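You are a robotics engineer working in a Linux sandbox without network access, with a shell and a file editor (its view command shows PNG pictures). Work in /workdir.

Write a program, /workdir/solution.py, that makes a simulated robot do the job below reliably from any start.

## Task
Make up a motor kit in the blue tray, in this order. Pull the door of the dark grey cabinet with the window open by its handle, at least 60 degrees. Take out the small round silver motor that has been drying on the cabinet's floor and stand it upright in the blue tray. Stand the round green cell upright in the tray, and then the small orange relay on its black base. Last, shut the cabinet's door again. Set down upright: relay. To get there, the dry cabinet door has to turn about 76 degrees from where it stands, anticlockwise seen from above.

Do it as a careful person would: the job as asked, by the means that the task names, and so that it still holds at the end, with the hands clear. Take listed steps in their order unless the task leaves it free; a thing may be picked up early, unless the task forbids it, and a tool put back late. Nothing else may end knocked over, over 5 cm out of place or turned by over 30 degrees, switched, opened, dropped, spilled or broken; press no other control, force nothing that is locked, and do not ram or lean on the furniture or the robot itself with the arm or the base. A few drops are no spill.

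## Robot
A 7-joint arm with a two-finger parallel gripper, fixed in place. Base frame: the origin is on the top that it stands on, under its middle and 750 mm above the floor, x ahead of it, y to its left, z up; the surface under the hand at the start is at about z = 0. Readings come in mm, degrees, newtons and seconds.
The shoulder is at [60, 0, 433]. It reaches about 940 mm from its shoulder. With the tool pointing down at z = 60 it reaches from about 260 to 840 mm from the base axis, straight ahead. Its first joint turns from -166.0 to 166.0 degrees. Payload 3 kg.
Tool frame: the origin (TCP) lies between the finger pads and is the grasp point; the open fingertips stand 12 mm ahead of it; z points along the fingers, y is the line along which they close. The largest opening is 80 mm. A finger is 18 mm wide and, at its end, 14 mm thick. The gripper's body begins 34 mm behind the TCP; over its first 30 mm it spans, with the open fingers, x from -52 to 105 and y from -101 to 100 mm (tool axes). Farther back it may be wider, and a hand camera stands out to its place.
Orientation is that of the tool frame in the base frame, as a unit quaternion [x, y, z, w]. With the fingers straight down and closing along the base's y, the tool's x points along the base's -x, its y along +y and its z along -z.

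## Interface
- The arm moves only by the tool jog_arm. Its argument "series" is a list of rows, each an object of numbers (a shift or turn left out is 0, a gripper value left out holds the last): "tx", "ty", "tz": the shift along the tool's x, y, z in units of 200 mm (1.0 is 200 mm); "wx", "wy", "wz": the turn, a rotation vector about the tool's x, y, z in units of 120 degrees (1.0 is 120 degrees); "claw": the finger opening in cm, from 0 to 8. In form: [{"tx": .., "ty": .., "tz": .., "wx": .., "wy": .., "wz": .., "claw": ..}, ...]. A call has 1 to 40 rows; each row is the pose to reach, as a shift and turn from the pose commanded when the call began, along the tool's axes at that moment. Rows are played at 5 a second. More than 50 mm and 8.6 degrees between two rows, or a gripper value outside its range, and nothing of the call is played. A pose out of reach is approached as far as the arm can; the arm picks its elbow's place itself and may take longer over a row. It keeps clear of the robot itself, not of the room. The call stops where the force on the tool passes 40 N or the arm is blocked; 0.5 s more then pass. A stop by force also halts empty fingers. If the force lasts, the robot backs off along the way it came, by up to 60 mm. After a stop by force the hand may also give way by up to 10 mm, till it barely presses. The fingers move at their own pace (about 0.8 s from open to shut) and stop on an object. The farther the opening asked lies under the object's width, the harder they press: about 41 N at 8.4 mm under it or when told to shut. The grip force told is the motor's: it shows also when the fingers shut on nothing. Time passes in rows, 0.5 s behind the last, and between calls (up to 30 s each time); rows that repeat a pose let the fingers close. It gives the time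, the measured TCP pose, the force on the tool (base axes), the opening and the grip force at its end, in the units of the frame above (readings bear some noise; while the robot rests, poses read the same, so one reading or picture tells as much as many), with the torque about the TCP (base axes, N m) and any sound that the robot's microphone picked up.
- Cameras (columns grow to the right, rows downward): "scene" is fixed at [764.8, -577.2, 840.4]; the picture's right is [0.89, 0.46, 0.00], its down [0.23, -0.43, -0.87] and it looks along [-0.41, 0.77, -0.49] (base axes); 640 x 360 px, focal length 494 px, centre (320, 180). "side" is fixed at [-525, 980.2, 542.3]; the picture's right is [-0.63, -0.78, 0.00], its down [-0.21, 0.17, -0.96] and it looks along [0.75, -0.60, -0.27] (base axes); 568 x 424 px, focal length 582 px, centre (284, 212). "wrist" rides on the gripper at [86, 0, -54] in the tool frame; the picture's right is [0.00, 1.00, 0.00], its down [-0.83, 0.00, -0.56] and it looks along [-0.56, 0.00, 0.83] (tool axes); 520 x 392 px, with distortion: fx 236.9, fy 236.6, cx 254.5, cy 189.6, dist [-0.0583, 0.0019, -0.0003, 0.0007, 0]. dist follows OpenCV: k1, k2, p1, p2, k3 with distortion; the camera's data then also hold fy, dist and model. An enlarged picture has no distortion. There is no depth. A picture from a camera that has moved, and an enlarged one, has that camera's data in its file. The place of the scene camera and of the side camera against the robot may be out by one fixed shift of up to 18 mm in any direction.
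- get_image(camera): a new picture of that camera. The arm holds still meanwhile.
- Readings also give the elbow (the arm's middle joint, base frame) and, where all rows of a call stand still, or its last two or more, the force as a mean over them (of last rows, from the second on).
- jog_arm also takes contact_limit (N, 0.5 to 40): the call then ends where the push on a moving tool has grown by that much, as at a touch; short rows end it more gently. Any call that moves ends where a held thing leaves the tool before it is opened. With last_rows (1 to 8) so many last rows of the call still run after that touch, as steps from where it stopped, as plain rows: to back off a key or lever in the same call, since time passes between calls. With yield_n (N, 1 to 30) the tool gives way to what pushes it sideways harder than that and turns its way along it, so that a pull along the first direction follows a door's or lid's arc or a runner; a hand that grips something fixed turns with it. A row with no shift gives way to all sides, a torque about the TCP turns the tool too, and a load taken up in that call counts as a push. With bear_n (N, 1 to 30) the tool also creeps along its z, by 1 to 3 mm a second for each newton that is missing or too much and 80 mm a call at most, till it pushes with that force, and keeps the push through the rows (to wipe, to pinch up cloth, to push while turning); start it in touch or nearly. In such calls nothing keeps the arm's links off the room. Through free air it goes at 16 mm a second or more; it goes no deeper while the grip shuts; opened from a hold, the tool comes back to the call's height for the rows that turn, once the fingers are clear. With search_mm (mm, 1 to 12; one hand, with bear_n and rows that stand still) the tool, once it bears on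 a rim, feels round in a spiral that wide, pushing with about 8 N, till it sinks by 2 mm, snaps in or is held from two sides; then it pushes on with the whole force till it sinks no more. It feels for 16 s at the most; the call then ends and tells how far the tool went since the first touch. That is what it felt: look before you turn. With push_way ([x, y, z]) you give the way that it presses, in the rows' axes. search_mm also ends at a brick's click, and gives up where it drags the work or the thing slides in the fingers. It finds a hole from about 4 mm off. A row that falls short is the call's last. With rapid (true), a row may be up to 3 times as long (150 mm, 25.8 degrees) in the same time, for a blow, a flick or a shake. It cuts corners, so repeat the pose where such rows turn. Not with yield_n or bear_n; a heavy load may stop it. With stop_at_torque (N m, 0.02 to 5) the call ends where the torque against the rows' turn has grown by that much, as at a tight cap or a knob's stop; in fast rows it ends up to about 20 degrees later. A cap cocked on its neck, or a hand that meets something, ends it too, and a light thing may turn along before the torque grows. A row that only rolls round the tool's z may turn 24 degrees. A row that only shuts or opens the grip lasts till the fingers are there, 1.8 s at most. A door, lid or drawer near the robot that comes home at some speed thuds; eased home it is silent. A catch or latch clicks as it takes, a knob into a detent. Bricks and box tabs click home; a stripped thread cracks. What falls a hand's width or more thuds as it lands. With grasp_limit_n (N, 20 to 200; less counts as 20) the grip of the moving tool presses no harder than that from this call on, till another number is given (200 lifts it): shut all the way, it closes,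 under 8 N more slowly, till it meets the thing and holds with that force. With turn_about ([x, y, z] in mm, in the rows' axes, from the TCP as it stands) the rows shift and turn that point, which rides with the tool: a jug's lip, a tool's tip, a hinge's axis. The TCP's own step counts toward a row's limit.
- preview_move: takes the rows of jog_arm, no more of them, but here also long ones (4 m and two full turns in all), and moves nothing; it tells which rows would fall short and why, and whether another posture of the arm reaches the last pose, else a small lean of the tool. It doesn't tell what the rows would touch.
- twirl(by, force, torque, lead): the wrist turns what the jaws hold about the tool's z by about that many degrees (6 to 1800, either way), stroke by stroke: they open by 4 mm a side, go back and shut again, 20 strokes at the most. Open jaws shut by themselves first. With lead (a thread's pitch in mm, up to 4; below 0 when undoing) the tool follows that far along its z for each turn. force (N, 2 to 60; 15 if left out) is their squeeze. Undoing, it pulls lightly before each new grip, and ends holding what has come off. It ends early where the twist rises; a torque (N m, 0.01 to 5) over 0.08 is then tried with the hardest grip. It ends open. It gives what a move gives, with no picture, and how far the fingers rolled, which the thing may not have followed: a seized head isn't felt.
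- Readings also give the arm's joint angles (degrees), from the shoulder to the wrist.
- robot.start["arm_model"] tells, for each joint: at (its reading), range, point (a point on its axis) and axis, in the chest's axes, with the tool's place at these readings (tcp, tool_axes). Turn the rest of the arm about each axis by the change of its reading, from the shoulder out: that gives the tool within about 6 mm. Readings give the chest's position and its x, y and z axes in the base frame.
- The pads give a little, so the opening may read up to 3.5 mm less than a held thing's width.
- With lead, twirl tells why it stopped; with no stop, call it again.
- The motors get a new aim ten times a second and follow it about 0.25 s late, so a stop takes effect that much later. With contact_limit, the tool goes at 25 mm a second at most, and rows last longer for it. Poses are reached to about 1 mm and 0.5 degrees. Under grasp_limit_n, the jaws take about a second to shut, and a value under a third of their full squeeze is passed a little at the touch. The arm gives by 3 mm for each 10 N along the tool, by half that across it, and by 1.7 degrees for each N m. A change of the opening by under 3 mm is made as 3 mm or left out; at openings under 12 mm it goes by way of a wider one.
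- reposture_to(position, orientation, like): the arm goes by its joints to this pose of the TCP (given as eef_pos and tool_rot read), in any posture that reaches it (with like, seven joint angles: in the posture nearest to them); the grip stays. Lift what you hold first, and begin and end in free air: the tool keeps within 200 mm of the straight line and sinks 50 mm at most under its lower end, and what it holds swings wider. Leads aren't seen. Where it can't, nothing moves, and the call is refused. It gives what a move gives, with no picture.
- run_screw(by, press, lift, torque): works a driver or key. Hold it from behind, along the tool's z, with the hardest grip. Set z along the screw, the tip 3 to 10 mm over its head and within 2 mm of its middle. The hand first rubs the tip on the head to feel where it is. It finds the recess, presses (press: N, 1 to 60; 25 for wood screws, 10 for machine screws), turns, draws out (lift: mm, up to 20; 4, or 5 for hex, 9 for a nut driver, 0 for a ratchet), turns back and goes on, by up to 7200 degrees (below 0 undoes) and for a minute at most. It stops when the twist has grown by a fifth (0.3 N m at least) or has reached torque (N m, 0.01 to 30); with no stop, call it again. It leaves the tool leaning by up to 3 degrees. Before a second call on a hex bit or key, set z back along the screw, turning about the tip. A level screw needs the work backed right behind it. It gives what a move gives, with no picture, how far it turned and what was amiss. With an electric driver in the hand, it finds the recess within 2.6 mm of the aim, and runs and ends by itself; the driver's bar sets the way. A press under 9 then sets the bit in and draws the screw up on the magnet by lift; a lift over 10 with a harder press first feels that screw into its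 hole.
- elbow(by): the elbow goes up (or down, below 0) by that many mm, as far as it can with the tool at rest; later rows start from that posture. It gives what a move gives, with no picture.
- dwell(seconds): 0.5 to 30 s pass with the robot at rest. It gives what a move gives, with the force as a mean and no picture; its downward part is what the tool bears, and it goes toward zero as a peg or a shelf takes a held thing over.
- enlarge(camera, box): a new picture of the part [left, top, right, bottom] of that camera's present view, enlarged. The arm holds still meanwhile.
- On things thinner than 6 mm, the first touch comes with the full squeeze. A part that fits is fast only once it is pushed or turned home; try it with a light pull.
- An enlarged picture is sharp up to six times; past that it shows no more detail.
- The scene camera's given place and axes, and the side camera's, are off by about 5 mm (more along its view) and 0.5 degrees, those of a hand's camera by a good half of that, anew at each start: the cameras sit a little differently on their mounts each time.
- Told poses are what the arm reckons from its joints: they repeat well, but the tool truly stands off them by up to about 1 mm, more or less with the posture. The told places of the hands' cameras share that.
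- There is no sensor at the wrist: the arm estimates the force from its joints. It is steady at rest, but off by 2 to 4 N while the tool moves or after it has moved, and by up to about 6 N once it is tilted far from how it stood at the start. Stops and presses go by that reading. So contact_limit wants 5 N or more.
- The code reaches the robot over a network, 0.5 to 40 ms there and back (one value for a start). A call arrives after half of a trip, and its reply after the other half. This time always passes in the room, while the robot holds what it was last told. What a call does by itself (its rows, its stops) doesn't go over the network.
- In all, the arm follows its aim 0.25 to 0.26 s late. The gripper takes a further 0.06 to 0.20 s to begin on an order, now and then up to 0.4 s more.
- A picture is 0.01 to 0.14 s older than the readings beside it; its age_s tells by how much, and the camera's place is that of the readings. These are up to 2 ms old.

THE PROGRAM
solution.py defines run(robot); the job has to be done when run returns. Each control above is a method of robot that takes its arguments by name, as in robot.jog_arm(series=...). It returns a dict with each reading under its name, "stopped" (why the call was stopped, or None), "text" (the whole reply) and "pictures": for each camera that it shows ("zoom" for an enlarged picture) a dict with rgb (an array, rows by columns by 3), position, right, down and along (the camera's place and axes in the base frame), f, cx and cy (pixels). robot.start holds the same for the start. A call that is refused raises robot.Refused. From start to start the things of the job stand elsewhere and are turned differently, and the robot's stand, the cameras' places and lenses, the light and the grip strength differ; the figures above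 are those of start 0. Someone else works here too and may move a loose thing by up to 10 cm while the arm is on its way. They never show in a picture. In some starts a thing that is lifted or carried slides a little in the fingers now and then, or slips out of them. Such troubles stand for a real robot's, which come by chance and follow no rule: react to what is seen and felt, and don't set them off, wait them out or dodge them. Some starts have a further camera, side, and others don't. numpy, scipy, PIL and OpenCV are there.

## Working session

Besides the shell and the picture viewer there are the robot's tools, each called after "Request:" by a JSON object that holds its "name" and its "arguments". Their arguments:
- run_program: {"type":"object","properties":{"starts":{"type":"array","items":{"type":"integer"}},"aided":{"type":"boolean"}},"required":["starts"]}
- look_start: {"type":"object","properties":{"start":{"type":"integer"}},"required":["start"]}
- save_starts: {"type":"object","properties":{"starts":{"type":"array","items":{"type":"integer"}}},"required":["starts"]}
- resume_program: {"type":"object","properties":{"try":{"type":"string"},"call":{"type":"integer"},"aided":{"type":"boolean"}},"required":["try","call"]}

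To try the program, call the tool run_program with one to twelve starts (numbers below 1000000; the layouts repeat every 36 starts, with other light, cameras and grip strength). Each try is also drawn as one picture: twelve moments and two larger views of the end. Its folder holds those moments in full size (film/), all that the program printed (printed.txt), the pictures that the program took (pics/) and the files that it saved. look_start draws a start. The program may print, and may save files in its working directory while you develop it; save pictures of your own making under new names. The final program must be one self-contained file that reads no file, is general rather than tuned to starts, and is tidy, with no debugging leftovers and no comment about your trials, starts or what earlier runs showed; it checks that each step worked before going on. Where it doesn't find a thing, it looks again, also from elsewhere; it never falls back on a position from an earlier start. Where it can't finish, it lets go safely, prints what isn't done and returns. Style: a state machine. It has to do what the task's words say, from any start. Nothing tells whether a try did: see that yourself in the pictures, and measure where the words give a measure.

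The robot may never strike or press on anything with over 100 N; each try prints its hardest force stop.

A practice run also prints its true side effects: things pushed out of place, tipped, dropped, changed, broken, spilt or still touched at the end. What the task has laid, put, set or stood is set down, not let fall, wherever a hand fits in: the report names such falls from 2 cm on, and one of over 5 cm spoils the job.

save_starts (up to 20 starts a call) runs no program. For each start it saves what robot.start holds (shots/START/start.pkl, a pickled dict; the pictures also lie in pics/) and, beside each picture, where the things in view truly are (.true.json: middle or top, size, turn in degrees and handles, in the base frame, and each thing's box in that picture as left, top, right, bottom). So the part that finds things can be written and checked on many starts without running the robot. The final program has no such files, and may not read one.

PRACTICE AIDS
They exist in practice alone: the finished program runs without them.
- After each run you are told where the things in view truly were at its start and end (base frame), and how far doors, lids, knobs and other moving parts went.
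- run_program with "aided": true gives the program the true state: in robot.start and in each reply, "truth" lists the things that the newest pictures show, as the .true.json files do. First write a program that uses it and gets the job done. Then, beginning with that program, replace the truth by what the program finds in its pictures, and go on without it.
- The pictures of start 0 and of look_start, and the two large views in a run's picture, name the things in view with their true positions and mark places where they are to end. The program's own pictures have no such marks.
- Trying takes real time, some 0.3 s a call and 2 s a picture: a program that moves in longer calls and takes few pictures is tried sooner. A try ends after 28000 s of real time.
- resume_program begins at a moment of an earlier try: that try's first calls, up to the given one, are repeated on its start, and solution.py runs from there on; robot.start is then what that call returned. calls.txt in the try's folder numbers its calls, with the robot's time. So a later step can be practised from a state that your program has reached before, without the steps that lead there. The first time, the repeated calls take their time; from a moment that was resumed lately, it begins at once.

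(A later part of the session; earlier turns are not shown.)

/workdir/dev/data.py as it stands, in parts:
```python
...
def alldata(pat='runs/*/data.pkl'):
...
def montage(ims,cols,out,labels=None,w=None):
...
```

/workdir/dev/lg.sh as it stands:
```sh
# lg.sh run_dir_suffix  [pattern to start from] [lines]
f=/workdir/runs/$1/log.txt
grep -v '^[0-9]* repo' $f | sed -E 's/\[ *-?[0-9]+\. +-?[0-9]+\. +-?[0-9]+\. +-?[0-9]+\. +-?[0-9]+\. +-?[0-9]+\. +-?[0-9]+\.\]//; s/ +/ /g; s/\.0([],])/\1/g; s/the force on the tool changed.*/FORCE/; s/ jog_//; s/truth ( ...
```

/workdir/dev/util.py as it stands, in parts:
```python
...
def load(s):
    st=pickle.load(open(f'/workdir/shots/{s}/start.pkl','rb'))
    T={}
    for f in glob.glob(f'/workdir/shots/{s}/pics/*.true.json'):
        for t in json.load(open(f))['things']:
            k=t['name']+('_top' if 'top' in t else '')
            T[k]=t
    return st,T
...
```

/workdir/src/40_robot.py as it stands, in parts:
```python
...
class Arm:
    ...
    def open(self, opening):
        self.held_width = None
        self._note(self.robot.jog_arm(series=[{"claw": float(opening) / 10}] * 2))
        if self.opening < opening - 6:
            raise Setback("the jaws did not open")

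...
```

Request:
{"name": "run_program", "arguments": {"starts": [45,38,64,21,36,40,51,52,54,59,60,63], "aided": true}}

```text
start 45: the program ran to its end; ended at 838 s after 355 calls; force stops 0; side effects: none; picture: runs/016_start45/film.png
truly, at the start (base frame, mm): dry cabinet door middle [575.0, 515.0, 250.0], turned to 0.0 degrees (shut 0.0, open 92.0); damp motor middle [573.0, 573.0, 125.0], turned -135.0 degrees; blue board tray top [377.0, 494.0, 3.0], turned -35.0 degrees; cell with a tab middle [329.0, 142.0, 25.0], turned -25.0 degrees; open relay middle [264.0, 245.0, 13.0], turned -6.0 degrees; hot air wand middle [689.0, 53.0, 225.0], turned -135.0 degrees; hot air wand lead middle [658.0, -2.0, 119.0]; test jig clamp lid middle [377.0, 47.0, 55.0], turned to -0.0 degrees (shut 0.0, open 100.0); hot air station heat knob middle [640.0, 105.0, 60.0], turned to 0.0 degrees (shut 0.0, open 120.0); black meter probe middle [411.0, -225.0, 170.0], turned -134.0 degrees; power supply power switch middle [509.0, -33.0, 40.0], turned to -7.0 degrees (shut -7.0, open 7.0); power supply voltage knob middle [458.0, -77.0, 52.0], turned to 0.0 degrees (shut 0.0, open 180.0); test jig middle [382.0, 42.0, 20.0], turned -135.0 degrees; power resistor middle [413.0, 187.0, 5.0], turned -139.0 degrees; power supply middle [527.0, -138.0, 65.0], turned -135.0 degrees; hot air station middle [725.0, 60.0, 100.0], turned -135.0 degrees
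truly, at the end (base frame, mm): dry cabinet door middle [575.0, 515.0, 250.0], turned to 0.0 degrees (shut 0.0, open 92.0); damp motor middle [358.0, 506.0, 28.0], turned -66.0 degrees; blue board tray top [379.0, 498.0, 3.0], turned -34.0 degrees; cell with a tab middle [380.0, 460.0, 28.0], turned 75.0 degrees; open relay middle [414.0, 510.0, 16.0], turned 40.0 degrees; blue board tray middle [379.0, 498.0, 15.0], turned -34.0 degrees; dry cabinet power switch middle [480.0, 614.0, 45.0], turned to -7.0 degrees (shut -7.0, open 7.0); amplifier board middle [566.0, 339.0, 7.0], turned -135.0 degrees; salvage board middle [488.0, 262.0, 7.0], turned -135.0 degrees; dry cabinet middle [682.0, 619.0, 200.0], turned -45.0 degrees; power resistor middle [413.0, 187.0, 5.0], turned -139.0 degrees; wire spool middle [760.0, 583.0, 307.0], turned -45.0 degrees; sleeved cell pack middle [643.0, 276.0, 10.0], turned -135.0 degrees; washed board middle [559.0, 191.0, 1.0], turned -135.0 degrees
truly, parts that move: dry cabinet door turns from 0 (shut) to 92 (open) degrees: 0 at the start, 0 to 75.7 on the way, 0 at the end; test jig clamp lid turns from 0 (shut) to 100 (open) degrees: -0 at the start, -0 to -0 on the way, -0 at the end; hot air station heat knob turns from 0 (shut) to 120 (open) degrees: 0 at the start, 0 to 0 on the way, 0 at the end; power supply power switch turns from -7 (shut) to 7 (open) degrees: -7 at the start, -7 to -7 on the way, -7 at the end; power supply voltage knob turns from 0 (shut) to 180 (open) degrees: 0 at the start, 0 to 0 on the way, 0 at the end; dry cabinet power switch turns from -7 (shut) to 7 (open) degrees: -7 at the start, -7 to -7 on the way, -7 at the end; hot air station power switch turns from -7 (shut) to 7 (open) degrees: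 -7 at the start, -7 to -7 on the way, -7 at the end; soldering station heat knob turns from 0 (shut) to 120 (open) degrees: 0 at the start, 0 to 0 on the way, 0 at the end
pick: the motor is no longer where it was
carry: what the jaws held has slipped
pick: what the jaws held has slipped
locate: the motor is not in sight
carry: what the jaws held has slipped
The kit stands in the tray and the door is shut.

start 38: the program ran to its end; ended at 1404 s after 682 calls; force stops 0; side effects: none; picture: runs/016_start38/film.png
truly, at the start (base frame, mm): dry cabinet door middle [504.0, 445.0, 250.0], turned to 0.0 degrees (shut 0.0, open 92.0); damp motor middle [502.0, 502.0, 125.0], turned -135.0 degrees; blue board tray top [341.0, 468.0, 3.0], turned -56.0 degrees; cell with a tab middle [241.0, 268.0, 25.0], turned -18.0 degrees; open relay middle [472.0, 362.0, 13.0], turned -159.0 degrees; hot air wand middle [619.0, -18.0, 225.0], turned -135.0 degrees; hot air wand lead middle [587.0, -73.0, 119.0]; hot air station heat knob middle [569.0, 34.0, 60.0], turned to 0.0 degrees (shut 0.0, open 120.0); hot air station middle [654.0, -10.0, 100.0], turned -135.0 degrees; soldering iron middle [802.0, 164.0, 223.0], turned -135.0 degrees; power supply power switch middle [439.0, -103.0, 40.0], turned to -7.0 degrees (shut -7.0, open 7.0); hot air station power switch middle [629.0, 88.0, 40.0], turned to -7.0 degrees (shut -7.0, open 7.0); test jig clamp lid middle [306.0, -23.0, 55.0], turned to -0.0 degrees (shut 0.0, open 100.0); power supply voltage knob middle [388.0, -147.0, 52.0], turned to 0.0 degrees (shut 0.0, open 180.0); washed board middle [488.0, 120.0, 1.0], turned -135.0 degrees; power supply middle [456.0, -209.0, 65.0], turned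 -135.0 degrees
truly, at the end (base frame, mm): dry cabinet door middle [504.0, 445.0, 250.0], turned to 0.0 degrees (shut 0.0, open 92.0); damp motor middle [315.0, 502.0, 28.0], turned -28.0 degrees; blue board tray top [341.0, 468.0, 3.0], turned -56.0 degrees; cell with a tab middle [342.0, 468.0, 28.0], turned -105.0 degrees; open relay middle [327.0, 430.0, 16.0], turned -130.0 degrees; blue board tray middle [341.0, 468.0, 15.0], turned -56.0 degrees; dry cabinet power switch middle [409.0, 543.0, 45.0], turned to -7.0 degrees (shut -7.0, open 7.0); amplifier board middle [503.0, 272.0, 7.0], turned -138.0 degrees; dry cabinet middle [612.0, 548.0, 200.0], turned -45.0 degrees; salvage board middle [417.0, 191.0, 7.0], turned -135.0 degrees; circuit board middle [583.0, 619.0, 285.0], turned -45.0 degrees; power resistor middle [342.0, 117.0, 5.0], turned -139.0 degrees; sleeved cell pack middle [573.0, 205.0, 10.0], turned -135.0 degrees; washed board middle [488.0, 120.0, 1.0], turned -135.0 degrees
truly, parts that move: dry cabinet door turns from 0 (shut) to 92 (open) degrees: 0 at the start, 0 to 76.1 on the way, 0 at the end; hot air station heat knob turns from 0 (shut) to 120 (open) degrees: 0 at the start, 0 to 0 on the way, 0 at the end; power supply power switch turns from -7 (shut) to 7 (open) degrees: -7 at the start, -7 to -7 on the way, -7 at the end; hot air station power switch turns from -7 (shut) to 7 (open) degrees: -7 at the start, -7 to -7 on the way, -7 at the end; test jig clamp lid turns from 0 (shut) to 100 (open) degrees: -0 at the start, -0 to -0 on the way, -0 at the end; power supply voltage knob turns from 0 (shut) to 180 (open) degrees: 0 at the start, 0 to 0 on the way, 0 at the end; dry cabinet power switch turns from -7 (shut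) to 7 (open) degrees: -7 at the start, -7 to -7 on the way, -7 at the end; soldering station heat knob turns from 0 (shut) to 120 (open) degrees: 0 at the start, 0 to 0 on the way, 0 at the end
carry: what the jaws held has slipped
locate: the hand was stopped (stopped in row 12: the arm was blocked (arm near the robot's body); the commanded pose is now the measured one)
pick: the jaws shut to 8 mm, not to 27 mm
locate: the motor is not in sight
locate: the arm has no room there
locate: the arm has no room there
locate: the arm has no room there
locate: the arm has no room there
The kit stands in the tray and the door is shut.

start 64: the program ran to its end; ended at 550 s after 207 calls; force stops 0; side effects: tab cell tipped; picture: runs/016_start64/film.png
truly, at the start (base frame, mm): dry cabinet door middle [539.0, 480.0, 250.0], turned to 0.0 degrees (shut 0.0, open 92.0); damp motor middle [537.0, 538.0, 125.0], turned -135.0 degrees; blue board tray top [430.0, 482.0, 3.0], turned -52.0 degrees; cell with a tab middle [242.0, 126.0, 25.0], turned 130.0 degrees; open relay middle [368.0, 273.0, 13.0], turned -98.0 degrees
truly, at the end (base frame, mm): dry cabinet door middle [539.0, 480.0, 250.0], turned to 0.0 degrees (shut 0.0, open 92.0); damp motor middle [417.0, 507.0, 28.0], turned -128.0 degrees; blue board tray top [430.0, 483.0, 3.0], turned -52.0 degrees; cell with a tab middle [378.0, 500.0, 28.0], turned 102.0 degrees; open relay middle [445.0, 464.0, 16.0], turned 81.0 degrees; blue board tray middle [430.0, 483.0, 15.0], turned -52.0 degrees; dry cabinet power switch middle [444.0, 579.0, 45.0], turned to -7.0 degrees (shut -7.0, open 7.0); amplifier board middle [530.0, 304.0, 7.0], turned -135.0 degrees; dry cabinet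 middle [647.0, 583.0, 200.0], turned -45.0 degrees; salvage board middle [453.0, 226.0, 7.0], turned -135.0 degrees; circuit board middle [619.0, 654.0, 285.0], turned -45.0 degrees; sleeved cell pack middle [608.0, 241.0, 10.0], turned -135.0 degrees; wire spool middle [725.0, 548.0, 307.0], turned -45.0 degrees; power resistor middle [378.0, 152.0, 5.0], turned -139.0 degrees; washed board middle [523.0, 156.0, 1.0], turned -135.0 degrees; brass wool pot middle [820.0, 439.0, 17.0], turned -135.0 degrees
truly, parts that move: dry cabinet door turns from 0 (shut) to 92 (open) degrees: 0 at the start, 0 to 76.4 on the way, 0 at the end; dry cabinet power switch turns from -7 (shut) to 7 (open) degrees: -7 at the start, -7 to -7 on the way, -7 at the end; hot air station heat knob turns from 0 (shut) to 120 (open) degrees: 0 at the start, 0 to 0 on the way, 0 at the end; test jig clamp lid turns from 0 (shut) to 100 (open) degrees: -0 at the start, -0 to -0 on the way, -0 at the end; soldering station power switch turns from -7 (shut) to 7 (open) degrees: -7 at the start, -7 to -7 on the way, -7 at the end; power supply voltage knob turns from 0 (shut) to 180 (open) degrees: 0 at the start, 0 to 0 on the way, 0 at the end; power supply power switch turns from -7 (shut) to 7 (open) degrees: -7 at the start, -7 to -7 on the way, -7 at the end; hot air station power switch turns from -7 (shut) to 7 (open) degrees: -7 at the start, -7 to -7 on the way, -7 at the end
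carry: what the jaws held has slipped
carry: what the jaws held has slipped
carry: what the jaws held has slipped
The kit stands in the tray and the door is shut.

start 21: the program ran to its end; ended at 411 s after 150 calls; force stops 0; side effects: none; picture: runs/016_start21/film.png
truly, at the start (base frame, mm): dry cabinet door middle [671.0, -42.0, 250.0], turned to 0.0 degrees (shut 0.0, open 92.0); damp motor middle [710.0, 0.0, 125.0], turned -180.0 degrees; blue board tray top [585.0, -17.0, 3.0], turned -105.0 degrees; cell with a tab middle [353.0, 85.0, 25.0], turned 128.0 degrees; open relay middle [289.0, 56.0, 13.0], turned -45.0 degrees; hot air wand middle [425.0, -450.0, 225.0], turned -180.0 degrees; hot air wand lead middle [364.0, -467.0, 119.0]; hot air station heat knob middle [427.0, -378.0, 60.0], turned to 0.0 degrees (shut 0.0, open 120.0); soldering iron middle [683.0, -452.0, 223.0], turned -180.0 degrees; hot air station middle [455.0, -470.0, 100.0], turned -180.0 degrees; hot air station power switch middle [507.0, -383.0, 40.0], turned to -7.0 degrees (shut -7.0, open 7.0); power supply power switch middle [237.0, -383.0, 40.0], turned to -7.0 degrees (shut -7.0, open 7.0); test jig clamp lid middle [200.0, -233.0, 55.0], turned to -0.0 degrees (shut 0.0, open 100.0); soldering iron lead middle [626.0, -467.0, 118.0]; washed board middle [430.0, -260.0, 1.0], turned 180.0 degrees; hot air station plug middle [395.0, -632.0, 125.0], turned -180.0 degrees
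truly, at the end (base frame, mm): dry cabinet door middle [671.0, -42.0, 250.0], turned to 0.0 degrees (shut 0.0, open 92.0); damp motor middle [591.0, 6.0, 28.0], turned 140.0 degrees; blue board tray top [585.0, -17.0, 3.0], turned -105.0 degrees; cell with a tab middle [556.0, -9.0, 28.0], turned 7.0 degrees; open relay middle [574.0, -61.0, 16.0], turned 59.0 degrees; blue board tray middle [585.0, -17.0, 15.0], turned -105.0 degrees; dry cabinet power switch middle [673.0, 95.0, 45.0], turned to -7.0 degrees (shut -7.0, open 7.0); amplifier board middle [540.0, -160.0, 7.0], turned 180.0 degrees; salvage board middle [430.0, -160.0, 7.0], turned 180.0 degrees; dry cabinet middle [820.0, -45.0, 200.0], turned -90.0 degrees; sleeved cell pack middle [550.0, -260.0, 10.0], turned 180.0 degrees; circuit board middle [850.0, 25.0, 285.0], turned -90.0 degrees; washed board middle [430.0, -260.0, 1.0], turned 180.0 degrees; power resistor middle [325.0, -160.0, 5.0], turned 176.0 degrees; wire spool middle [850.0, -125.0, 307.0], turned -90.0 degrees; hot air station power switch middle [507.0, -383.0, 40.0], turned to -7.0 degrees (shut -7.0, open 7.0)
truly, parts that move: dry cabinet door turns from 0 (shut) to 92 (open) degrees: 0 at the start, 0 to 76.3 on the way, 0 at the end; hot air station heat knob turns from 0 (shut) to 120 (open) degrees: 0 at the start, 0 to 0 on the way, 0 at the end; hot air station power switch turns from -7 (shut) to 7 (open) degrees: -7 at the start, -7 to -7 on the way, -7 at the end; power supply power switch turns from -7 (shut) to 7 (open) degrees: -7 at the start, -7 to -7 on the way, -7 at the end; test jig clamp lid turns from 0 (shut) to 100 (open) degrees: -0 at the start, -0 to -0 on the way, -0 at the end; dry cabinet power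 switch turns from -7 (shut) to 7 (open) degrees: -7 at the start, -7 to -7 on the way, -7 at the end; soldering station heat knob turns from 0 (shut) to 120 (open) degrees: 0 at the start, 0 to 0 on the way, 0 at the end; soldering station power switch turns from -7 (shut) to 7 (open) degrees: -7 at the start, -7 to -7 on the way, -7 at the end
carry: what the jaws held has slipped
pick: what the jaws held has slipped
The kit stands in the tray and the door is shut.

start 36: the program ran to its end; ended at 407 s after 155 calls; force stops 0; side effects: none; picture: runs/016_start36/film.png
truly, at the start (base frame, mm): dry cabinet door middle [504.0, 445.0, 250.0], turned to 0.0 degrees (shut 0.0, open 92.0); damp motor middle [502.0, 502.0, 125.0], turned -135.0 degrees; blue board tray top [368.0, 460.0, 3.0], turned -132.0 degrees; cell with a tab middle [345.0, 320.0, 25.0], turned -153.0 degrees; open relay middle [412.0, 278.0, 13.0], turned 63.0 degrees
truly, at the end (base frame, mm): dry cabinet door middle [504.0, 445.0, 250.0], turned to 0.0 degrees (shut 0.0, open 92.0); damp motor middle [401.0, 495.0, 28.0], turned -104.0 degrees; blue board tray top [369.0, 462.0, 3.0], turned -132.0 degrees; cell with a tab middle [338.0, 426.0, 28.0], turned 46.0 degrees; open relay middle [370.0, 459.0, 16.0], turned 137.0 degrees; blue board tray middle [369.0, 462.0, 15.0], turned -132.0 degrees; dry cabinet power switch middle [409.0, 543.0, 45.0], turned to -7.0 degrees (shut -7.0, open 7.0); amplifier board middle [495.0, 269.0, 7.0], turned -135.0 degrees; dry cabinet middle [612.0, 548.0, 200.0], turned -45.0 degrees; salvage board middle [417.0, 191.0, 7.0], turned -135.0 degrees; sleeved cell pack middle [573.0, 205.0, 10.0], turned -135.0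 degrees; wire spool middle [689.0, 513.0, 307.0], turned -45.0 degrees; power resistor middle [342.0, 117.0, 5.0], turned -139.0 degrees; washed board middle [488.0, 120.0, 1.0], turned -135.0 degrees
truly, parts that move: dry cabinet door turns from 0 (shut) to 92 (open) degrees: 0 at the start, 0 to 76.4 on the way, 0 at the end; dry cabinet power switch turns from -7 (shut) to 7 (open) degrees: -7 at the start, -7 to -7 on the way, -7 at the end; hot air station heat knob turns from 0 (shut) to 120 (open) degrees: 0 at the start, 0 to 0 on the way, 0 at the end; test jig clamp lid turns from 0 (shut) to 100 (open) degrees: -0 at the start, -0 to -0 on the way, -0 at the end; power supply power switch turns from -7 (shut) to 7 (open) degrees: -7 at the start, -7 to -7 on the way, -7 at the end; power supply voltage knob turns from 0 (shut) to 180 (open) degrees: 0 at the start, 0 to 0 on the way, 0 at the end; hot air station power switch turns from -7 (shut) to 7 (open) degrees: -7 at the start, -7 to -7 on the way, -7 at the end; soldering station heat knob turns from 0 (shut) to 120 (open) degrees: 0 at the start, 0 to 0 on the way, 0 at the end
pick: the motor is no longer where it was
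carry: what the jaws held has slipped
The kit stands in the tray and the door is shut.

start 40: the program ran to its end; ended at 465 s after 177 calls; force stops 0; side effects: none; picture: runs/016_start40/film.png
truly, at the start (base frame, mm): dry cabinet door middle [671.0, -42.0, 250.0], turned to 0.0 degrees (shut 0.0, open 92.0); damp motor middle [710.0, 0.0, 125.0], turned 180.0 degrees; blue board tray top [491.0, -20.0, 3.0], turned -171.0 degrees; cell with a tab middle [403.0, 136.0, 25.0], turned 75.0 degrees; open relay middle [232.0, 115.0, 13.0], turned 81.0 degrees; wire spool middle [850.0, -125.0, 307.0], turned -90.0 degrees
truly, at the end (base frame, mm): dry cabinet door middle [671.0, -42.0, 250.0], turned to 0.0 degrees (shut 0.0, open 92.0); damp motor middle [508.0, 16.0, 28.0], turned 38.0 degrees; blue board tray top [491.0, -20.0, 3.0], turned -171.0 degrees; cell with a tab middle [443.0, -28.0, 28.0], turned 89.0 degrees; open relay middle [490.0, -22.0, 16.0], turned 129.0 degrees; blue board tray middle [491.0, -20.0, 15.0], turned -171.0 degrees; amplifier board middle [540.0, -160.0, 7.0], turned 180.0 degrees; salvage board middle [430.0, -160.0, 7.0], turned 180.0 degrees; dry cabinet power switch middle [673.0, 95.0, 45.0], turned to -7.0 degrees (shut -7.0, open 7.0); power resistor middle [325.0, -160.0, 5.0], turned 176.0 degrees; sleeved cell pack middle [550.0, -260.0, 10.0], turned 180.0 degrees; washed board middle [430.0, -260.0, 1.0], turned 180.0 degrees; dry cabinet middle [820.0, -45.0, 200.0], turned -90.0 degrees; hot air station heat knob middle [427.0, -379.0, 60.0], turned to 0.0 degrees (shut 0.0, open 120.0); wire spool middle [850.0, -125.0, 307.0], turned -90.0 degrees; hot air station power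 switch middle [507.0, -383.0, 40.0], turned to -7.0 degrees (shut -7.0, open 7.0)
truly, parts that move: dry cabinet door turns from 0 (shut) to 92 (open) degrees: 0 at the start, 0 to 75.9 on the way, 0 at the end; dry cabinet power switch turns from -7 (shut) to 7 (open) degrees: -7 at the start, -7 to -7 on the way, -7 at the end; hot air station heat knob turns from 0 (shut) to 120 (open) degrees: 0 at the start, 0 to 0 on the way, 0 at the end; test jig clamp lid turns from 0 (shut) to 100 (open) degrees: -0 at the start, -0 to -0 on the way, -0 at the end; hot air station power switch turns from -7 (shut) to 7 (open) degrees: -7 at the start, -7 to -7 on the way, -7 at the end; power supply power switch turns from -7 (shut) to 7 (open) degrees: -7 at the start, -7 to -7 on the way, -7 at the end; soldering station heat knob turns from 0 (shut) to 120 (open) degrees: 0 at the start, 0 to 0 on the way, 0 at the end; soldering station power switch turns from -7 (shut) to 7 (open) degrees: -7 at the start, -7 to -7 on the way, -7 at the end
pick: the motor is no longer where it was
carry: what the jaws held has slipped
carry: what the jaws held has slipped
The kit stands in the tray and the door is shut.

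start 51: the program ran to its end; ended at 387 s after 146 calls; force stops 0; side effects: none; picture: runs/016_start51/film.png
truly, at the start (base frame, mm): dry cabinet door middle [445.0, -504.0, 250.0], turned to 0.0 degrees (shut 0.0, open 92.0); damp motor middle [502.0, -502.0, 125.0], turned 135.0 degrees; blue board tray top [291.0, -172.0, 3.0], turned 33.0 degrees; cell with a tab middle [92.0, -274.0, 25.0], turned -13.0 degrees; open relay middle [103.0, -192.0, 13.0], turned 64.0 degrees
truly, at the end (base frame, mm): dry cabinet door middle [445.0, -504.0, 250.0], turned to 0.0 degrees (shut 0.0, open 92.0); damp motor middle [325.0, -185.0, 28.0], turned -58.0 degrees; blue board tray top [290.0, -172.0, 3.0], turned 33.0 degrees; cell with a tab middle [291.0, -132.0, 28.0], turned 84.0 degrees; open relay middle [270.0, -185.0, 16.0], turned 62.0 degrees; blue board tray middle [290.0, -172.0, 15.0], turned 33.0 degrees; power resistor middle [117.0, -343.0, 5.0], turned 131.0 degrees; salvage board middle [191.0, -417.0, 7.0], turned 135.0 degrees; dry cabinet power switch middle [543.0, -409.0, 45.0], turned to -7.0 degrees (shut -7.0, open 7.0); amplifier board middle [269.0, -495.0, 7.0], turned 135.0 degrees; test jig clamp lid middle [-24.0, -306.0, 55.0], turned to -0.0 degrees (shut 0.0, open 100.0); test jig middle [-28.0, -311.0, 20.0], turned 135.0 degrees; washed board middle [120.0, -488.0, 1.0], turned 135.0 degrees; sleeved cell pack middle [205.0, -573.0, 10.0], turned 135.0 degrees
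truly, parts that move: dry cabinet door turns from 0 (shut) to 92 (open) degrees: 0 at the start, 0 to 87.9 on the way, 0 at the end; dry cabinet power switch turns from -7 (shut) to 7 (open) degrees: -7 at the start, -7 to -7 on the way, -7 at the end; hot air station heat knob turns from 0 (shut) to 120 (open) degrees: 0 at the start, 0 to 0 on the way, 0 at the end; test jig clamp lid turns from 0 (shut) to 100 (open) degrees: -0 at the start, -0 to -0 on the way, -0 at the end; power supply power switch turns from -7 (shut) to 7 (open) degrees: -7 at the start, -7 to -7 on the way, -7 at the end; hot air station power switch turns from -7 (shut) to 7 (open) degrees: -7 at the start, -7 to -7 on the way, -7 at the end; soldering station heat knob turns from 0 (shut) to 120 (open) degrees: 0 at the start, 0 to 0 on the way, 0 at the end; soldering station power switch turns from -7 (shut) to 7 (open) degrees: -7 at the start, -7 to -7 on the way, -7 at the end
carry: what the jaws held has slipped
The kit stands in the tray and the door is shut.

start 52: the program ran to its end; ended at 714 s after 323 calls; force stops 0; side effects: none; picture: runs/016_start52/film.png
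truly, at the start (base frame, mm): dry cabinet door middle [515.0, -575.0, 250.0], turned to 0.0 degrees (shut 0.0, open 92.0); damp motor middle [573.0, -573.0, 125.0], turned 135.0 degrees; blue board tray top [520.0, -429.0, 3.0], turned -172.0 degrees; cell with a tab middle [107.0, -497.0, 25.0], turned 155.0 degrees; open relay middle [245.0, -207.0, 13.0], turned 42.0 degrees; hot air wand middle [53.0, -689.0, 225.0], turned 135.0 degrees; hot air wand lead middle [-2.0, -658.0, 119.0]; black meter probe middle [-225.0, -411.0, 170.0], turned 136.0 degrees; power supply middle [-138.0, -527.0, 65.0], turned 135.0 degrees; hot air station plug middle [-97.0, -797.0, 125.0], turned 135.0 degrees; power supply power switch middle [-33.0, -509.0, 40.0], turned to -7.0 degrees (shut -7.0, open 7.0); power supply voltage knob middle [-77.0, -458.0, 52.0], turned to 0.0 degrees (shut 0.0, open 180.0); hot air station heat knob middle [105.0, -640.0, 60.0], turned to 0.0 degrees (shut 0.0, open 120.0); black probe lead middle [-293.0, -424.0, 163.0]; hot air station middle [60.0, -725.0, 100.0], turned 135.0 degrees; power supply plug middle [-295.0, -599.0, 125.0], turned 135.0 degrees
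truly, at the end (base frame, mm): dry cabinet door middle [515.0, -575.0, 250.0], turned to 0.0 degrees (shut 0.0, open 92.0); damp motor middle [539.0, -398.0, 28.0], turned -80.0 degrees; blue board tray top [521.0, -428.0, 3.0], turned -172.0 degrees; cell with a tab middle [549.0, -455.0, 28.0], turned 175.0 degrees; open relay middle [497.0, -431.0, 16.0], turned 9.0 degrees; blue board tray middle [521.0, -428.0, 15.0], turned -172.0 degrees; dry cabinet power switch middle [614.0, -480.0, 45.0], turned to -7.0 degrees (shut -7.0, open 7.0); amplifier board middle [339.0, -566.0, 7.0], turned 135.0 degrees; dry cabinet middle [619.0, -682.0, 200.0], turned -135.0 degrees; salvage board middle [262.0, -488.0, 7.0], turned 135.0 degrees; power resistor middle [187.0, -413.0, 5.0], turned 131.0 degrees; sleeved cell pack middle [276.0, -643.0, 10.0], turned 135.0 degrees; wire spool middle [583.0, -760.0, 307.0], turned -135.0 degrees; washed board middle [191.0, -559.0, 1.0], turned 135.0 degrees
truly, parts that move: dry cabinet door turns from 0 (shut) to 92 (open) degrees: 0 at the start, 0 to 68.1 on the way, 0 at the end; power supply power switch turns from -7 (shut) to 7 (open) degrees: -7 at the start, -7 to -7 on the way, -7 at the end; power supply voltage knob turns from 0 (shut) to 180 (open) degrees: 0 at the start, 0 to 0 on the way, 0 at the end; hot air station heat knob turns from 0 (shut) to 120 (open) degrees: 0 at the start, 0 to 0 on the way, 0 at the end; dry cabinet power switch turns from -7 (shut) to 7 (open) degrees: -7 at the start, -7 to -7 on the way, -7 at the end; test jig clamp lid turns from 0 (shut) to 100 (open) degrees: -0 at the start, -0 to -0 on the way, -0 at the end; hot air station power switch turns from -7 (shut) to 7 (open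) degrees: -7 at the start, -7 to -7 on the way, -7 at the end; soldering station heat knob turns from 0 (shut) to 120 (open) degrees: 0 at the start, 0 to 0 on the way, 0 at the end
carry: what the jaws held has slipped
locate: the motor is not in sight
The kit stands in the tray and the door is shut.

start 54: the program ran to its end; ended at 388 s after 146 calls; force stops 0; side effects: none; picture: runs/016_start54/film.png
truly, at the start (base frame, mm): dry cabinet door middle [504.0, 445.0, 250.0], turned to 0.0 degrees (shut 0.0, open 92.0); damp motor middle [502.0, 502.0, 125.0], turned -135.0 degrees; blue board tray top [312.0, 401.0, 3.0], turned -65.0 degrees; cell with a tab middle [411.0, 467.0, 25.0], turned -22.0 degrees; open relay middle [364.0, 223.0, 13.0], turned -26.0 degrees; wire spool middle [689.0, 513.0, 307.0], turned -45.0 degrees; hot air wand middle [619.0, -18.0, 225.0], turned -135.0 degrees; circuit board middle [583.0, 619.0, 285.0], turned -45.0 degrees; amplifier board middle [495.0, 269.0, 7.0], turned -135.0 degrees; salvage board middle [417.0, 191.0, 7.0], turned -135.0 degrees; soldering iron middle [802.0, 164.0, 223.0], turned -135.0 degrees; sleeved cell pack middle [573.0, 205.0, 10.0], turned -135.0 degrees; washed board middle [488.0, 120.0, 1.0], turned -135.0 degrees; hot air station heat knob middle [569.0, 34.0, 60.0], turned to 0.0 degrees (shut 0.0, open 120.0); blue board tray middle [312.0, 401.0, 15.0], turned -65.0 degrees; power resistor middle [342.0, 117.0, 5.0], turned -139.0 degrees
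truly, at the end (base frame, mm): dry cabinet door middle [504.0, 445.0, 250.0], turned to 0.0 degrees (shut 0.0, open 92.0); damp motor middle [299.0, 422.0, 28.0], turned 9.0 degrees; blue board tray top [309.0, 400.0, 3.0], turned -67.0 degrees; cell with a tab middle [335.0, 410.0, 28.0], turned 116.0 degrees; open relay middle [289.0, 367.0, 16.0], turned 38.0 degrees; blue board tray middle [309.0, 400.0, 15.0], turned -67.0 degrees; dry cabinet power switch middle [409.0, 543.0, 45.0], turned to -7.0 degrees (shut -7.0, open 7.0); amplifier board middle [495.0, 269.0, 7.0], turned -135.0 degrees; salvage board middle [417.0, 191.0, 7.0], turned -135.0 degrees; dry cabinet middle [612.0, 548.0, 200.0], turned -45.0 degrees; power resistor middle [342.0, 117.0, 5.0], turned -139.0 degrees; sleeved cell pack middle [573.0, 205.0, 10.0], turned -135.0 degrees; washed board middle [488.0, 120.0, 1.0], turned -135.0 degrees; wire spool middle [689.0, 513.0, 307.0], turned -45.0 degrees
truly, parts that move: dry cabinet door turns from 0 (shut) to 92 (open) degrees: 0 at the start, 0 to 84 on the way, 0 at the end; hot air station heat knob turns from 0 (shut) to 120 (open) degrees: 0 at the start, 0 to 0 on the way, 0 at the end; dry cabinet power switch turns from -7 (shut) to 7 (open) degrees: -7 at the start, -7 to -7 on the way, -7 at the end; test jig clamp lid turns from 0 (shut) to 100 (open) degrees: -0 at the start, -0 to -0 on the way, -0 at the end; hot air station power switch turns from -7 (shut) to 7 (open) degrees: -7 at the start, -7 to -7 on the way, -7 at the end; soldering station heat knob turns from 0 (shut) to 120 (open) degrees: 0 at the start, 0 to 0 on the way, 0 at the end; soldering station power switch turns from -7 (shut) to 7 (open) degrees: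 -7 at the start, -7 to -7 on the way, -7 at the end
pick: the motor is no longer where it was
carry: what the jaws held has slipped
The kit stands in the tray and the door is shut.

start 59: the program ran to its end; ended at 672 s after 282 calls; force stops 0; side effects: none; picture: runs/016_start59/film.png
truly, at the start (base frame, mm): dry cabinet door middle [504.0, 445.0, 250.0], turned to 0.0 degrees (shut 0.0, open 92.0); damp motor middle [502.0, 502.0, 125.0], turned -135.0 degrees; blue board tray top [384.0, 371.0, 3.0], turned 49.0 degrees; cell with a tab middle [395.0, 84.0, 25.0], turned 171.0 degrees; open relay middle [165.0, 269.0, 13.0], turned -103.0 degrees; hot air wand middle [619.0, -18.0, 225.0], turned -135.0 degrees; soldering iron middle [802.0, 164.0, 223.0], turned -135.0 degrees; hot air station heat knob middle [569.0, 34.0, 60.0], turned to 0.0 degrees (shut 0.0, open 120.0); hot air wand lead middle [587.0, -73.0, 119.0]; wire spool middle [689.0, 513.0, 307.0], turned -45.0 degrees
truly, at the end (base frame, mm): dry cabinet door middle [504.0, 445.0, 250.0], turned to 0.0 degrees (shut 0.0, open 92.0); damp motor middle [323.0, 350.0, 28.0], turned 66.0 degrees; blue board tray top [360.0, 357.0, 3.0], turned 58.0 degrees; cell with a tab middle [348.0, 391.0, 28.0], turned 44.0 degrees; open relay middle [400.0, 359.0, 16.0], turned 164.0 degrees; blue board tray middle [360.0, 357.0, 15.0], turned 58.0 degrees; dry cabinet power switch middle [409.0, 543.0, 45.0], turned to -7.0 degrees (shut -7.0, open 7.0); amplifier board middle [495.0, 269.0, 7.0], turned -135.0 degrees; salvage board middle [417.0, 191.0, 7.0], turned -135.0 degrees; sleeved cell pack middle [573.0, 205.0, 10.0], turned -135.0 degrees; power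 resistor middle [342.0, 117.0, 5.0], turned -139.0 degrees; dry cabinet middle [612.0, 548.0, 200.0], turned -45.0 degrees; washed board middle [488.0, 120.0, 1.0], turned -135.0 degrees; wire spool middle [689.0, 513.0, 307.0], turned -45.0 degrees; hot air station power switch middle [629.0, 88.0, 40.0], turned to -7.0 degrees (shut -7.0, open 7.0); hot air station heat knob middle [569.0, 34.0, 60.0], turned to 0.0 degrees (shut 0.0, open 120.0)
truly, parts that move: dry cabinet door turns from 0 (shut) to 92 (open) degrees: 0 at the start, 0 to 68.2 on the way, 0 at the end; hot air station heat knob turns from 0 (shut) to 120 (open) degrees: 0 at the start, 0 to 0 on the way, 0 at the end; hot air station power switch turns from -7 (shut) to 7 (open) degrees: -7 at the start, -7 to -7 on the way, -7 at the end; dry cabinet power switch turns from -7 (shut) to 7 (open) degrees: -7 at the start, -7 to -7 on the way, -7 at the end; test jig clamp lid turns from 0 (shut) to 100 (open) degrees: -0 at the start, -0 to -0 on the way, -0 at the end; power supply power switch turns from -7 (shut) to 7 (open) degrees: -7 at the start, -7 to -7 on the way, -7 at the end; soldering station heat knob turns from 0 (shut) to 120 (open) degrees: 0 at the start, 0 to 0 on the way, 0 at the end; soldering station power switch turns from -7 (shut) to 7 (open) degrees: -7 at the start, -7 to -7 on the way, -7 at the end
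pick: what the jaws held has slipped
pick: the jaws shut to 0 mm, not to 27 mm
carry: what the jaws held has slipped
set down: something is in the cell's way down
pick: the cell is no longer where it was
The kit stands in the tray and the door is shut.

start 60: the program ran to its end; ended at 437 s after 165 calls; force stops 0; side effects: none; picture: runs/016_start60/film.png
truly, at the start (base frame, mm): dry cabinet door middle [671.0, -42.0, 250.0], turned to 0.0 degrees (shut 0.0, open 92.0); damp motor middle [710.0, 0.0, 125.0], turned 180.0 degrees; blue board tray top [467.0, 67.0, 3.0], turned -65.0 degrees; cell with a tab middle [209.0, -135.0, 25.0], turned -127.0 degrees; open relay middle [311.0, -31.0, 13.0], turned 47.0 degrees
truly, at the end (base frame, mm): dry cabinet door middle [671.0, -42.0, 250.0], turned to 0.0 degrees (shut 0.0, open 92.0); damp motor middle [447.0, 108.0, 28.0], turned -5.0 degrees; blue board tray top [467.0, 67.0, 3.0], turned -65.0 degrees; cell with a tab middle [494.0, 79.0, 28.0], turned -127.0 degrees; open relay middle [451.0, 34.0, 16.0], turned 39.0 degrees; blue board tray middle [467.0, 67.0, 15.0], turned -65.0 degrees; dry cabinet power switch middle [673.0, 95.0, 45.0], turned to -7.0 degrees (shut -7.0, open 7.0); amplifier board middle [540.0, -160.0, 7.0], turned 180.0 degrees; salvage board middle [430.0, -160.0, 7.0], turned 180.0 degrees; power resistor middle [325.0, -160.0, 5.0], turned 176.0 degrees; dry cabinet middle [820.0, -45.0, 200.0], turned -90.0 degrees; sleeved cell pack middle [550.0, -260.0, 10.0], turned 180.0 degrees; washed board middle [430.0, -260.0, 1.0], turned 180.0 degrees; circuit board middle [850.0, 25.0, 285.0], turned -90.0 degrees; test jig clamp lid middle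 [200.0, -233.0, 55.0], turned to -0.0 degrees (shut 0.0, open 100.0); wire spool middle [850.0, -125.0, 307.0], turned -90.0 degrees
truly, parts that move: dry cabinet door turns from 0 (shut) to 92 (open) degrees: 0 at the start, 0 to 88.3 on the way, 0 at the end; dry cabinet power switch turns from -7 (shut) to 7 (open) degrees: -7 at the start, -7 to -7 on the way, -7 at the end; hot air station heat knob turns from 0 (shut) to 120 (open) degrees: 0 at the start, 0 to 0 on the way, 0 at the end; test jig clamp lid turns from 0 (shut) to 100 (open) degrees: -0 at the start, -0 to -0 on the way, -0 at the end; hot air station power switch turns from -7 (shut) to 7 (open) degrees: -7 at the start, -7 to -7 on the way, -7 at the end; soldering station heat knob turns from 0 (shut) to 120 (open) degrees: 0 at the start, 0 to 0 on the way, 0 at the end; soldering station power switch turns from -7 (shut) to 7 (open) degrees: -7 at the start, -7 to -7 on the way, -7 at the end; power supply power switch turns from -7 (shut) to 7 (open) degrees: -7 at the start, -7 to -7 on the way, -7 at the end
carry: what the jaws held has slipped
pick: the motor is no longer where it was
The kit stands in the tray and the door is shut.

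start 63: the program ran to its end; ended at 368 s after 145 calls; force stops 0; side effects: none; picture: runs/016_start63/film.png
truly, at the start (base frame, mm): dry cabinet door middle [621.0, -42.0, 250.0], turned to 0.0 degrees (shut 0.0, open 92.0); damp motor middle [660.0, 0.0, 125.0], turned 180.0 degrees; blue board tray top [484.0, 63.0, 3.0], turned -5.0 degrees; cell with a tab middle [331.0, -33.0, 25.0], turned -168.0 degrees; open relay middle [348.0, 120.0, 13.0], turned 22.0 degrees
truly, at the end (base frame, mm): dry cabinet door middle [621.0, -42.0, 250.0], turned to 0.0 degrees (shut 0.0, open 92.0); damp motor middle [465.0, 96.0, 28.0], turned -134.0 degrees; blue board tray top [484.0, 63.0, 3.0], turned -5.0 degrees; cell with a tab middle [438.0, 67.0, 28.0], turned -68.0 degrees; open relay middle [506.0, 62.0, 16.0], turned -34.0 degrees; blue board tray middle [484.0, 63.0, 15.0], turned -5.0 degrees; dry cabinet power switch middle [623.0, 95.0, 45.0], turned to -7.0 degrees (shut -7.0, open 7.0); amplifier board middle [490.0, -160.0, 7.0], turned 180.0 degrees; circuit board middle [800.0, 25.0, 285.0], turned -90.0 degrees; dry cabinet middle [770.0, -45.0, 200.0], turned -90.0 degrees; salvage board middle [380.0, -160.0, 7.0], turned 180.0 degrees; wire spool middle [800.0, -125.0, 307.0], turned -90.0 degrees; power resistor middle [275.0, -160.0, 5.0], turned 176.0 degrees; sleeved cell pack middle [500.0, -260.0, 10.0], turned 180.0 degrees; washed board middle [380.0, -260.0, 1.0], turned 180.0 degrees
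truly, parts that move: dry cabinet door turns from 0 (shut) to 92 (open) degrees: 0 at the start, 0 to 76.1 on the way, 0 at the end; hot air station heat knob turns from 0 (shut) to 120 (open) degrees: 0 at the start, 0 to 0 on the way, 0 at the end; hot air station power switch turns from -7 (shut) to 7 (open) degrees: -7 at the start, -7 to -7 on the way, -7 at the end; dry cabinet power switch turns from -7 (shut) to 7 (open) degrees: -7 at the start, -7 to -7 on the way, -7 at the end; test jig clamp lid turns from 0 (shut) to 100 (open) degrees: -0 at the start, -0 to -0 on the way, -0 at the end; power supply power switch turns from -7 (shut) to 7 (open) degrees: -7 at the start, -7 to -7 on the way, -7 at the end; soldering station heat knob turns from 0 (shut) to 120 (open) degrees: 0 at the start, 0 to 0 on the way, 0 at the end; soldering station power switch turns from -7 (shut) to 7 (open) degrees: -7 at the start, -7 to -7 on the way, -7 at the end
carry: what the jaws held has slipped
The kit stands in the tray and the door is shut.
```

```bash
cd /workdir; ls -la runs/016*/data.pkl | awk '{print $5/1e6,$9}'; tail -qn1 runs/016*/log.txt | tr '\n' ' '; sh dev/lg.sh 016_start64 "STATE locate cell" 400 | grep -v '^[0-9]* [0-9]' | cut -c1-170 | head -90
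```

```text
13.5441 runs/016_start21/data.pkl
15.3812 runs/016_start36/data.pkl
136.414 runs/016_start38/data.pkl
17.843 runs/016_start40/data.pkl
57.7892 runs/016_start45/data.pkl
12.3111 runs/016_start51/data.pkl
50.4081 runs/016_start52/data.pkl
14.7674 runs/016_start54/data.pkl
36.8981 runs/016_start59/data.pkl
16.6165 runs/016_start60/data.pkl
13.534 runs/016_start63/data.pkl
20.9116 runs/016_start64/data.pkl
real 2495 s real 2489 s real 8370 s real 2694 s real 4887 s real 2424 s real 4215 s real 2373 s real 3941 s real 2650 s real 2231 s real 3253 s STATE locate cell 
50 PIC 8
 find_part cell 0.65 [241.7 126.2 0. ] 0.0; 0.18 [328.2 147.5 0. ] 0.0; 0.16 [420.9 220.7 0. ] 0.0
STATE pick cell 
57 PIC 9
 fit_part cell 0.63 [241.2 125.3 0. ] 0.0
 cell [241, 126, 25] yaw 130.0 tilt 0 [0, 50]
 cell [246, 132, 72] yaw 130.0 tilt 0 [46, 97]
STATE carry cell w26 [ 0. 0. 42.] lean 20
 cell [248, 202, 13] yaw -161.0 tilt 90 [-5, 31]
SETBACK what the jaws held has slipped
STATE recover cell w26 [ 0. 0. 42.] lean 20
STATE locate cell 
64 PIC 10
 find_part cell 0.83 [256.2 179.2 13. ] 109.5 LYING; 0.83 [240. 226.5 13. ] 288.0 LYING; 0.35 [315.1 9.2 13. ] 45.5 LYING
67 PIC 11
 find_part cell 0.80 [239.9 226.1 13. ] 288.0 LYING; 0.77 [255.9 178.9 13. ] 109.5 LYING; 0.36 [242.9 214.5 0. ] 0.0
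 find_part cell 0.80 [239.4 226.3 13. ] 288.0 LYING; 0.74 [255.1 179.3 13. ] 109.5 LYING; 0.44 [242.2 215.5 0. ] 0.0
68 ZOOM 12 0.80 [239.4 226.3 13. ] 288.0 LYING; 0.74 [255.1 179.3 13. ] 109.5 LYING; 0.44 [242.2 215.5 0. ] 0.0
STATE pick cell 
75 PIC 13
 fit_part cell 0.70 [240.2 226.1 13. ] 288.0 LYING
 cell [254, 207, 13] yaw 177.0 tilt 89 [-5, 32]
 cell [254, 200, 61] yaw 177.0 tilt 89 [43, 79]
STATE carry cell w26 [-5.5 -0. 42. ] lean 70
INJECT drop
 cell [254, 207, 13] yaw 179.0 tilt 90 [-5, 31]
SETBACK what the jaws held has slipped
STATE recover cell w26 [-5.5 -0. 42. ] lean 70
STATE locate cell 
87 PIC 14
 find_part cell 0.71 [253.7 182.2 13. ] 88.0 LYING; 0.71 [254.8 231.4 13. ] 269.5 LYING; 0.37 [ 97.5 251.1 13. ] 0.0 LYING
90 PIC 15
 find_part cell 0.73 [254. 231.5 13. ] 269.5 LYING; 0.70 [252.9 181.5 13. ] 88.0 LYING; 0.30 [252.7 221.5 0. ] 0.0
 find_part cell 0.84 [253.3 232. 13. ] 269.5 LYING; 0.76 [252.2 182. 13. ] 88.0 LYING; 0.48 [252.6 220.5 0. ] 0.0
91 ZOOM 16 0.84 [253.3 232. 13. ] 269.5 LYING; 0.76 [252.2 182. 13. ] 88.0 LYING; 0.48 [252.6 220.5 0. ] 0.0
STATE pick cell 
100 PIC 17
 fit_part cell 0.68 [253.6 230.6 13. ] 269.5 LYING
 cell [252, 187, 57] yaw 178.0 tilt 90 [39, 75]
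STATE carry cell w26 [-5.5 0. 42. ] lean 65
 cell [236, 193, 13] yaw 179.0 tilt 90 [-5, 31]
SETBACK what the jaws held has slipped
STATE recover cell w26 [-5.5 0. 42. ] lean 65
STATE locate cell 
109 PIC 18
 find_part cell 0.72 [234.4 168. 13. ] 88.0 LYING; 0.71 [235.5 217.8 13. ] 269.5 LYING; 0.36 [230.8 190.5 0. ] 0.0
114 PIC 19
 find_part cell 0.75 [235.3 217.8 13. ] 269.5 LYING; 0.73 [234.2 168. 13. ] 88.0 LYING; 0.28 [233.8 190.1 0. ] 0.0
 find_part cell 0.83 [234.8 218. 13. ] 269.5 LYING; 0.77 [233.7 168.4 13. ] 88.0 LYING; 0.48 [234.2 206.8 0. ] 0.0
115 ZOOM 20 0.83 [234.8 218. 13. ] 269.5 LYING; 0.77 [233.7 168.4 13. ] 88.0 LYING; 0.48 [234.2 206.8 0. ] 0.0
STATE pick cell 
119 PIC 21
 fit_part cell 0.80 [235.5 218.6 13. ] 269.5 LYING
 cell [235, 193, 13] yaw 179.0 tilt 90 [-5, 31]
 cell [235, 207, 54] yaw 179.0 tilt 90 [35, 72]
STATE carry cell w26 [-5.5 -0. 9. ] lean 135
 cell [249, 346, 56] yaw 165.0 tilt 90 [38, 74]
STATE set_down cell w26 [-5.5 -0. 9. ] lean 135
 cell [250, 347, 13] yaw 165.0 tilt 90 [-5, 31]
 cell [250, 346, 16] yaw 165.0 tilt 90 [-2, 34]
 cell [250, 347, 13] yaw 164.0 tilt 90 [-5, 31]
 cell [247, 348, 13] yaw 165.0 tilt 90 [-3, 30]
STATE locate cell 
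131 PIC 22
 find_part cell 0.83 [240.3 323.6 13. ] 74.5 LYING; 0.83 [254. 371.7 13. ] 253.5 LYING; 0.30 [248.3 354.4 0. ] 0.0
134 PIC 23
 find_part cell 0.77 [240.1 323.5 13. ] 74.5 LYING; 0.77 [253.7 371.7 13. ] 253.5 LYING; 0.37 [242.4 333. 0. ] 0.0
 find_part cell 0.76 [240.1 323.5 13. ] 74.5 LYING; 0.74 [253.6 371.8 13. ] 253.5 LYING; 0.40 [242.6 333.9 0. ] 0.0
135 ZOOM 24 0.76 [240.1 323.5 13. ] 74.5 LYING; 0.74 [253.6 371.8 13. ] 253.5 LYING; 0.40 [242.6 333.9 0. ] 0.0
STATE pick cell 
140 PIC 25
 fit_part cell 0.69 [239.8 324.1 13. ] 74.5 LYING
 cell [246, 348, 13] yaw 165.0 tilt 90 [-4, 30]
 cell [248, 355, 59] yaw 165.0 tilt 90 [42, 75]
STATE carry cell w26 [-5.5 -0. 42. ] lean 70
 cell [377, 500, 69] yaw 102.0 tilt 179 [44, 94]
145 PIC 26
STATE set_down cell w26 [-5.5 -0. 42. ] lean 70
 cell [378, 500, 28] yaw 102.0 tilt 179 [3, 53]
 blue board tray [430, 483, 15] yaw -52.0 tilt 0 [0, 30]
 cell [378, 500, 31] yaw 102.0 tilt 179 [6, 56]
 cell [378, 500, 28] yaw 102.0 tilt 179 [3, 53]
 cell [378, 500, 28] yaw 102.0 tilt 180 [3, 53]
STATE check_kit cell 
153 PIC 27
 find_tray 0.69 [430.3 482.5 0. ] 128.0
 find_part motor 0.55 [416.3 505.6 3. ] 0.0; 0.28 [403.7 482.3 16.4] 61.5 LYING; 0.25 [429.3 478.5 16.4] 91.0 LYING
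 find_part cell 0.65 [377.3 499.8 3. ] 0.0; 0.45 [372. 482.2 16. ] 74.5 LYING; 0.45 [385.2 530. 16. ] 253.5 LYING
STATE locate relay 
```

```bash
cd /workdir; mkdir -p keep; cat > dev/pack.py <<'E'
# pack.py run-prefix : store the pictures compactly under keep/
import sys,glob,pickle,cv2,numpy as np
for f in glob.glob('/workdir/runs/%s*/data.pkl'%sys.argv[1]):
    d=pickle.load(open(f,'rb'))
    for x in d: x['pic']=dict(x['pic'],rgb=cv2.imencode('.jpg',np.asarray(x['pic']['rgb']),[cv2.IMWRITE_JPEG_QUALITY,97,cv2.IMWRITE_JPEG_SAMPLING_FACTOR,cv2.IMWRITE_JPEG_SAMPLING_FACTOR_444])[1])
    pickle.dump(d,open('/workdir/keep/%s.pkl'%f.split('/')[-2],'wb'))
E
python dev/pack.py 016; du -sh keep; python - <<'E'
import sys; sys.path.insert(0,'/workdir/dev')
from data import *
D=alldata('runs/016*/data.pkl')
Z=[x for x in D if x['tag']=='zoom cell']; print(len(Z),Z[0]['pic']['rgb'].shape,Z[0]['pic']['f'])
montage([x['pic']['rgb'][:,:,::-1].copy() for x in Z[:12]],4,'/workdir/dev/a.png',[x['run'][-2:]+' %d'%x['i'] for x in Z],w=400)
E
```

```text
64M	keep
10 (392, 520, 3) 699.9
```

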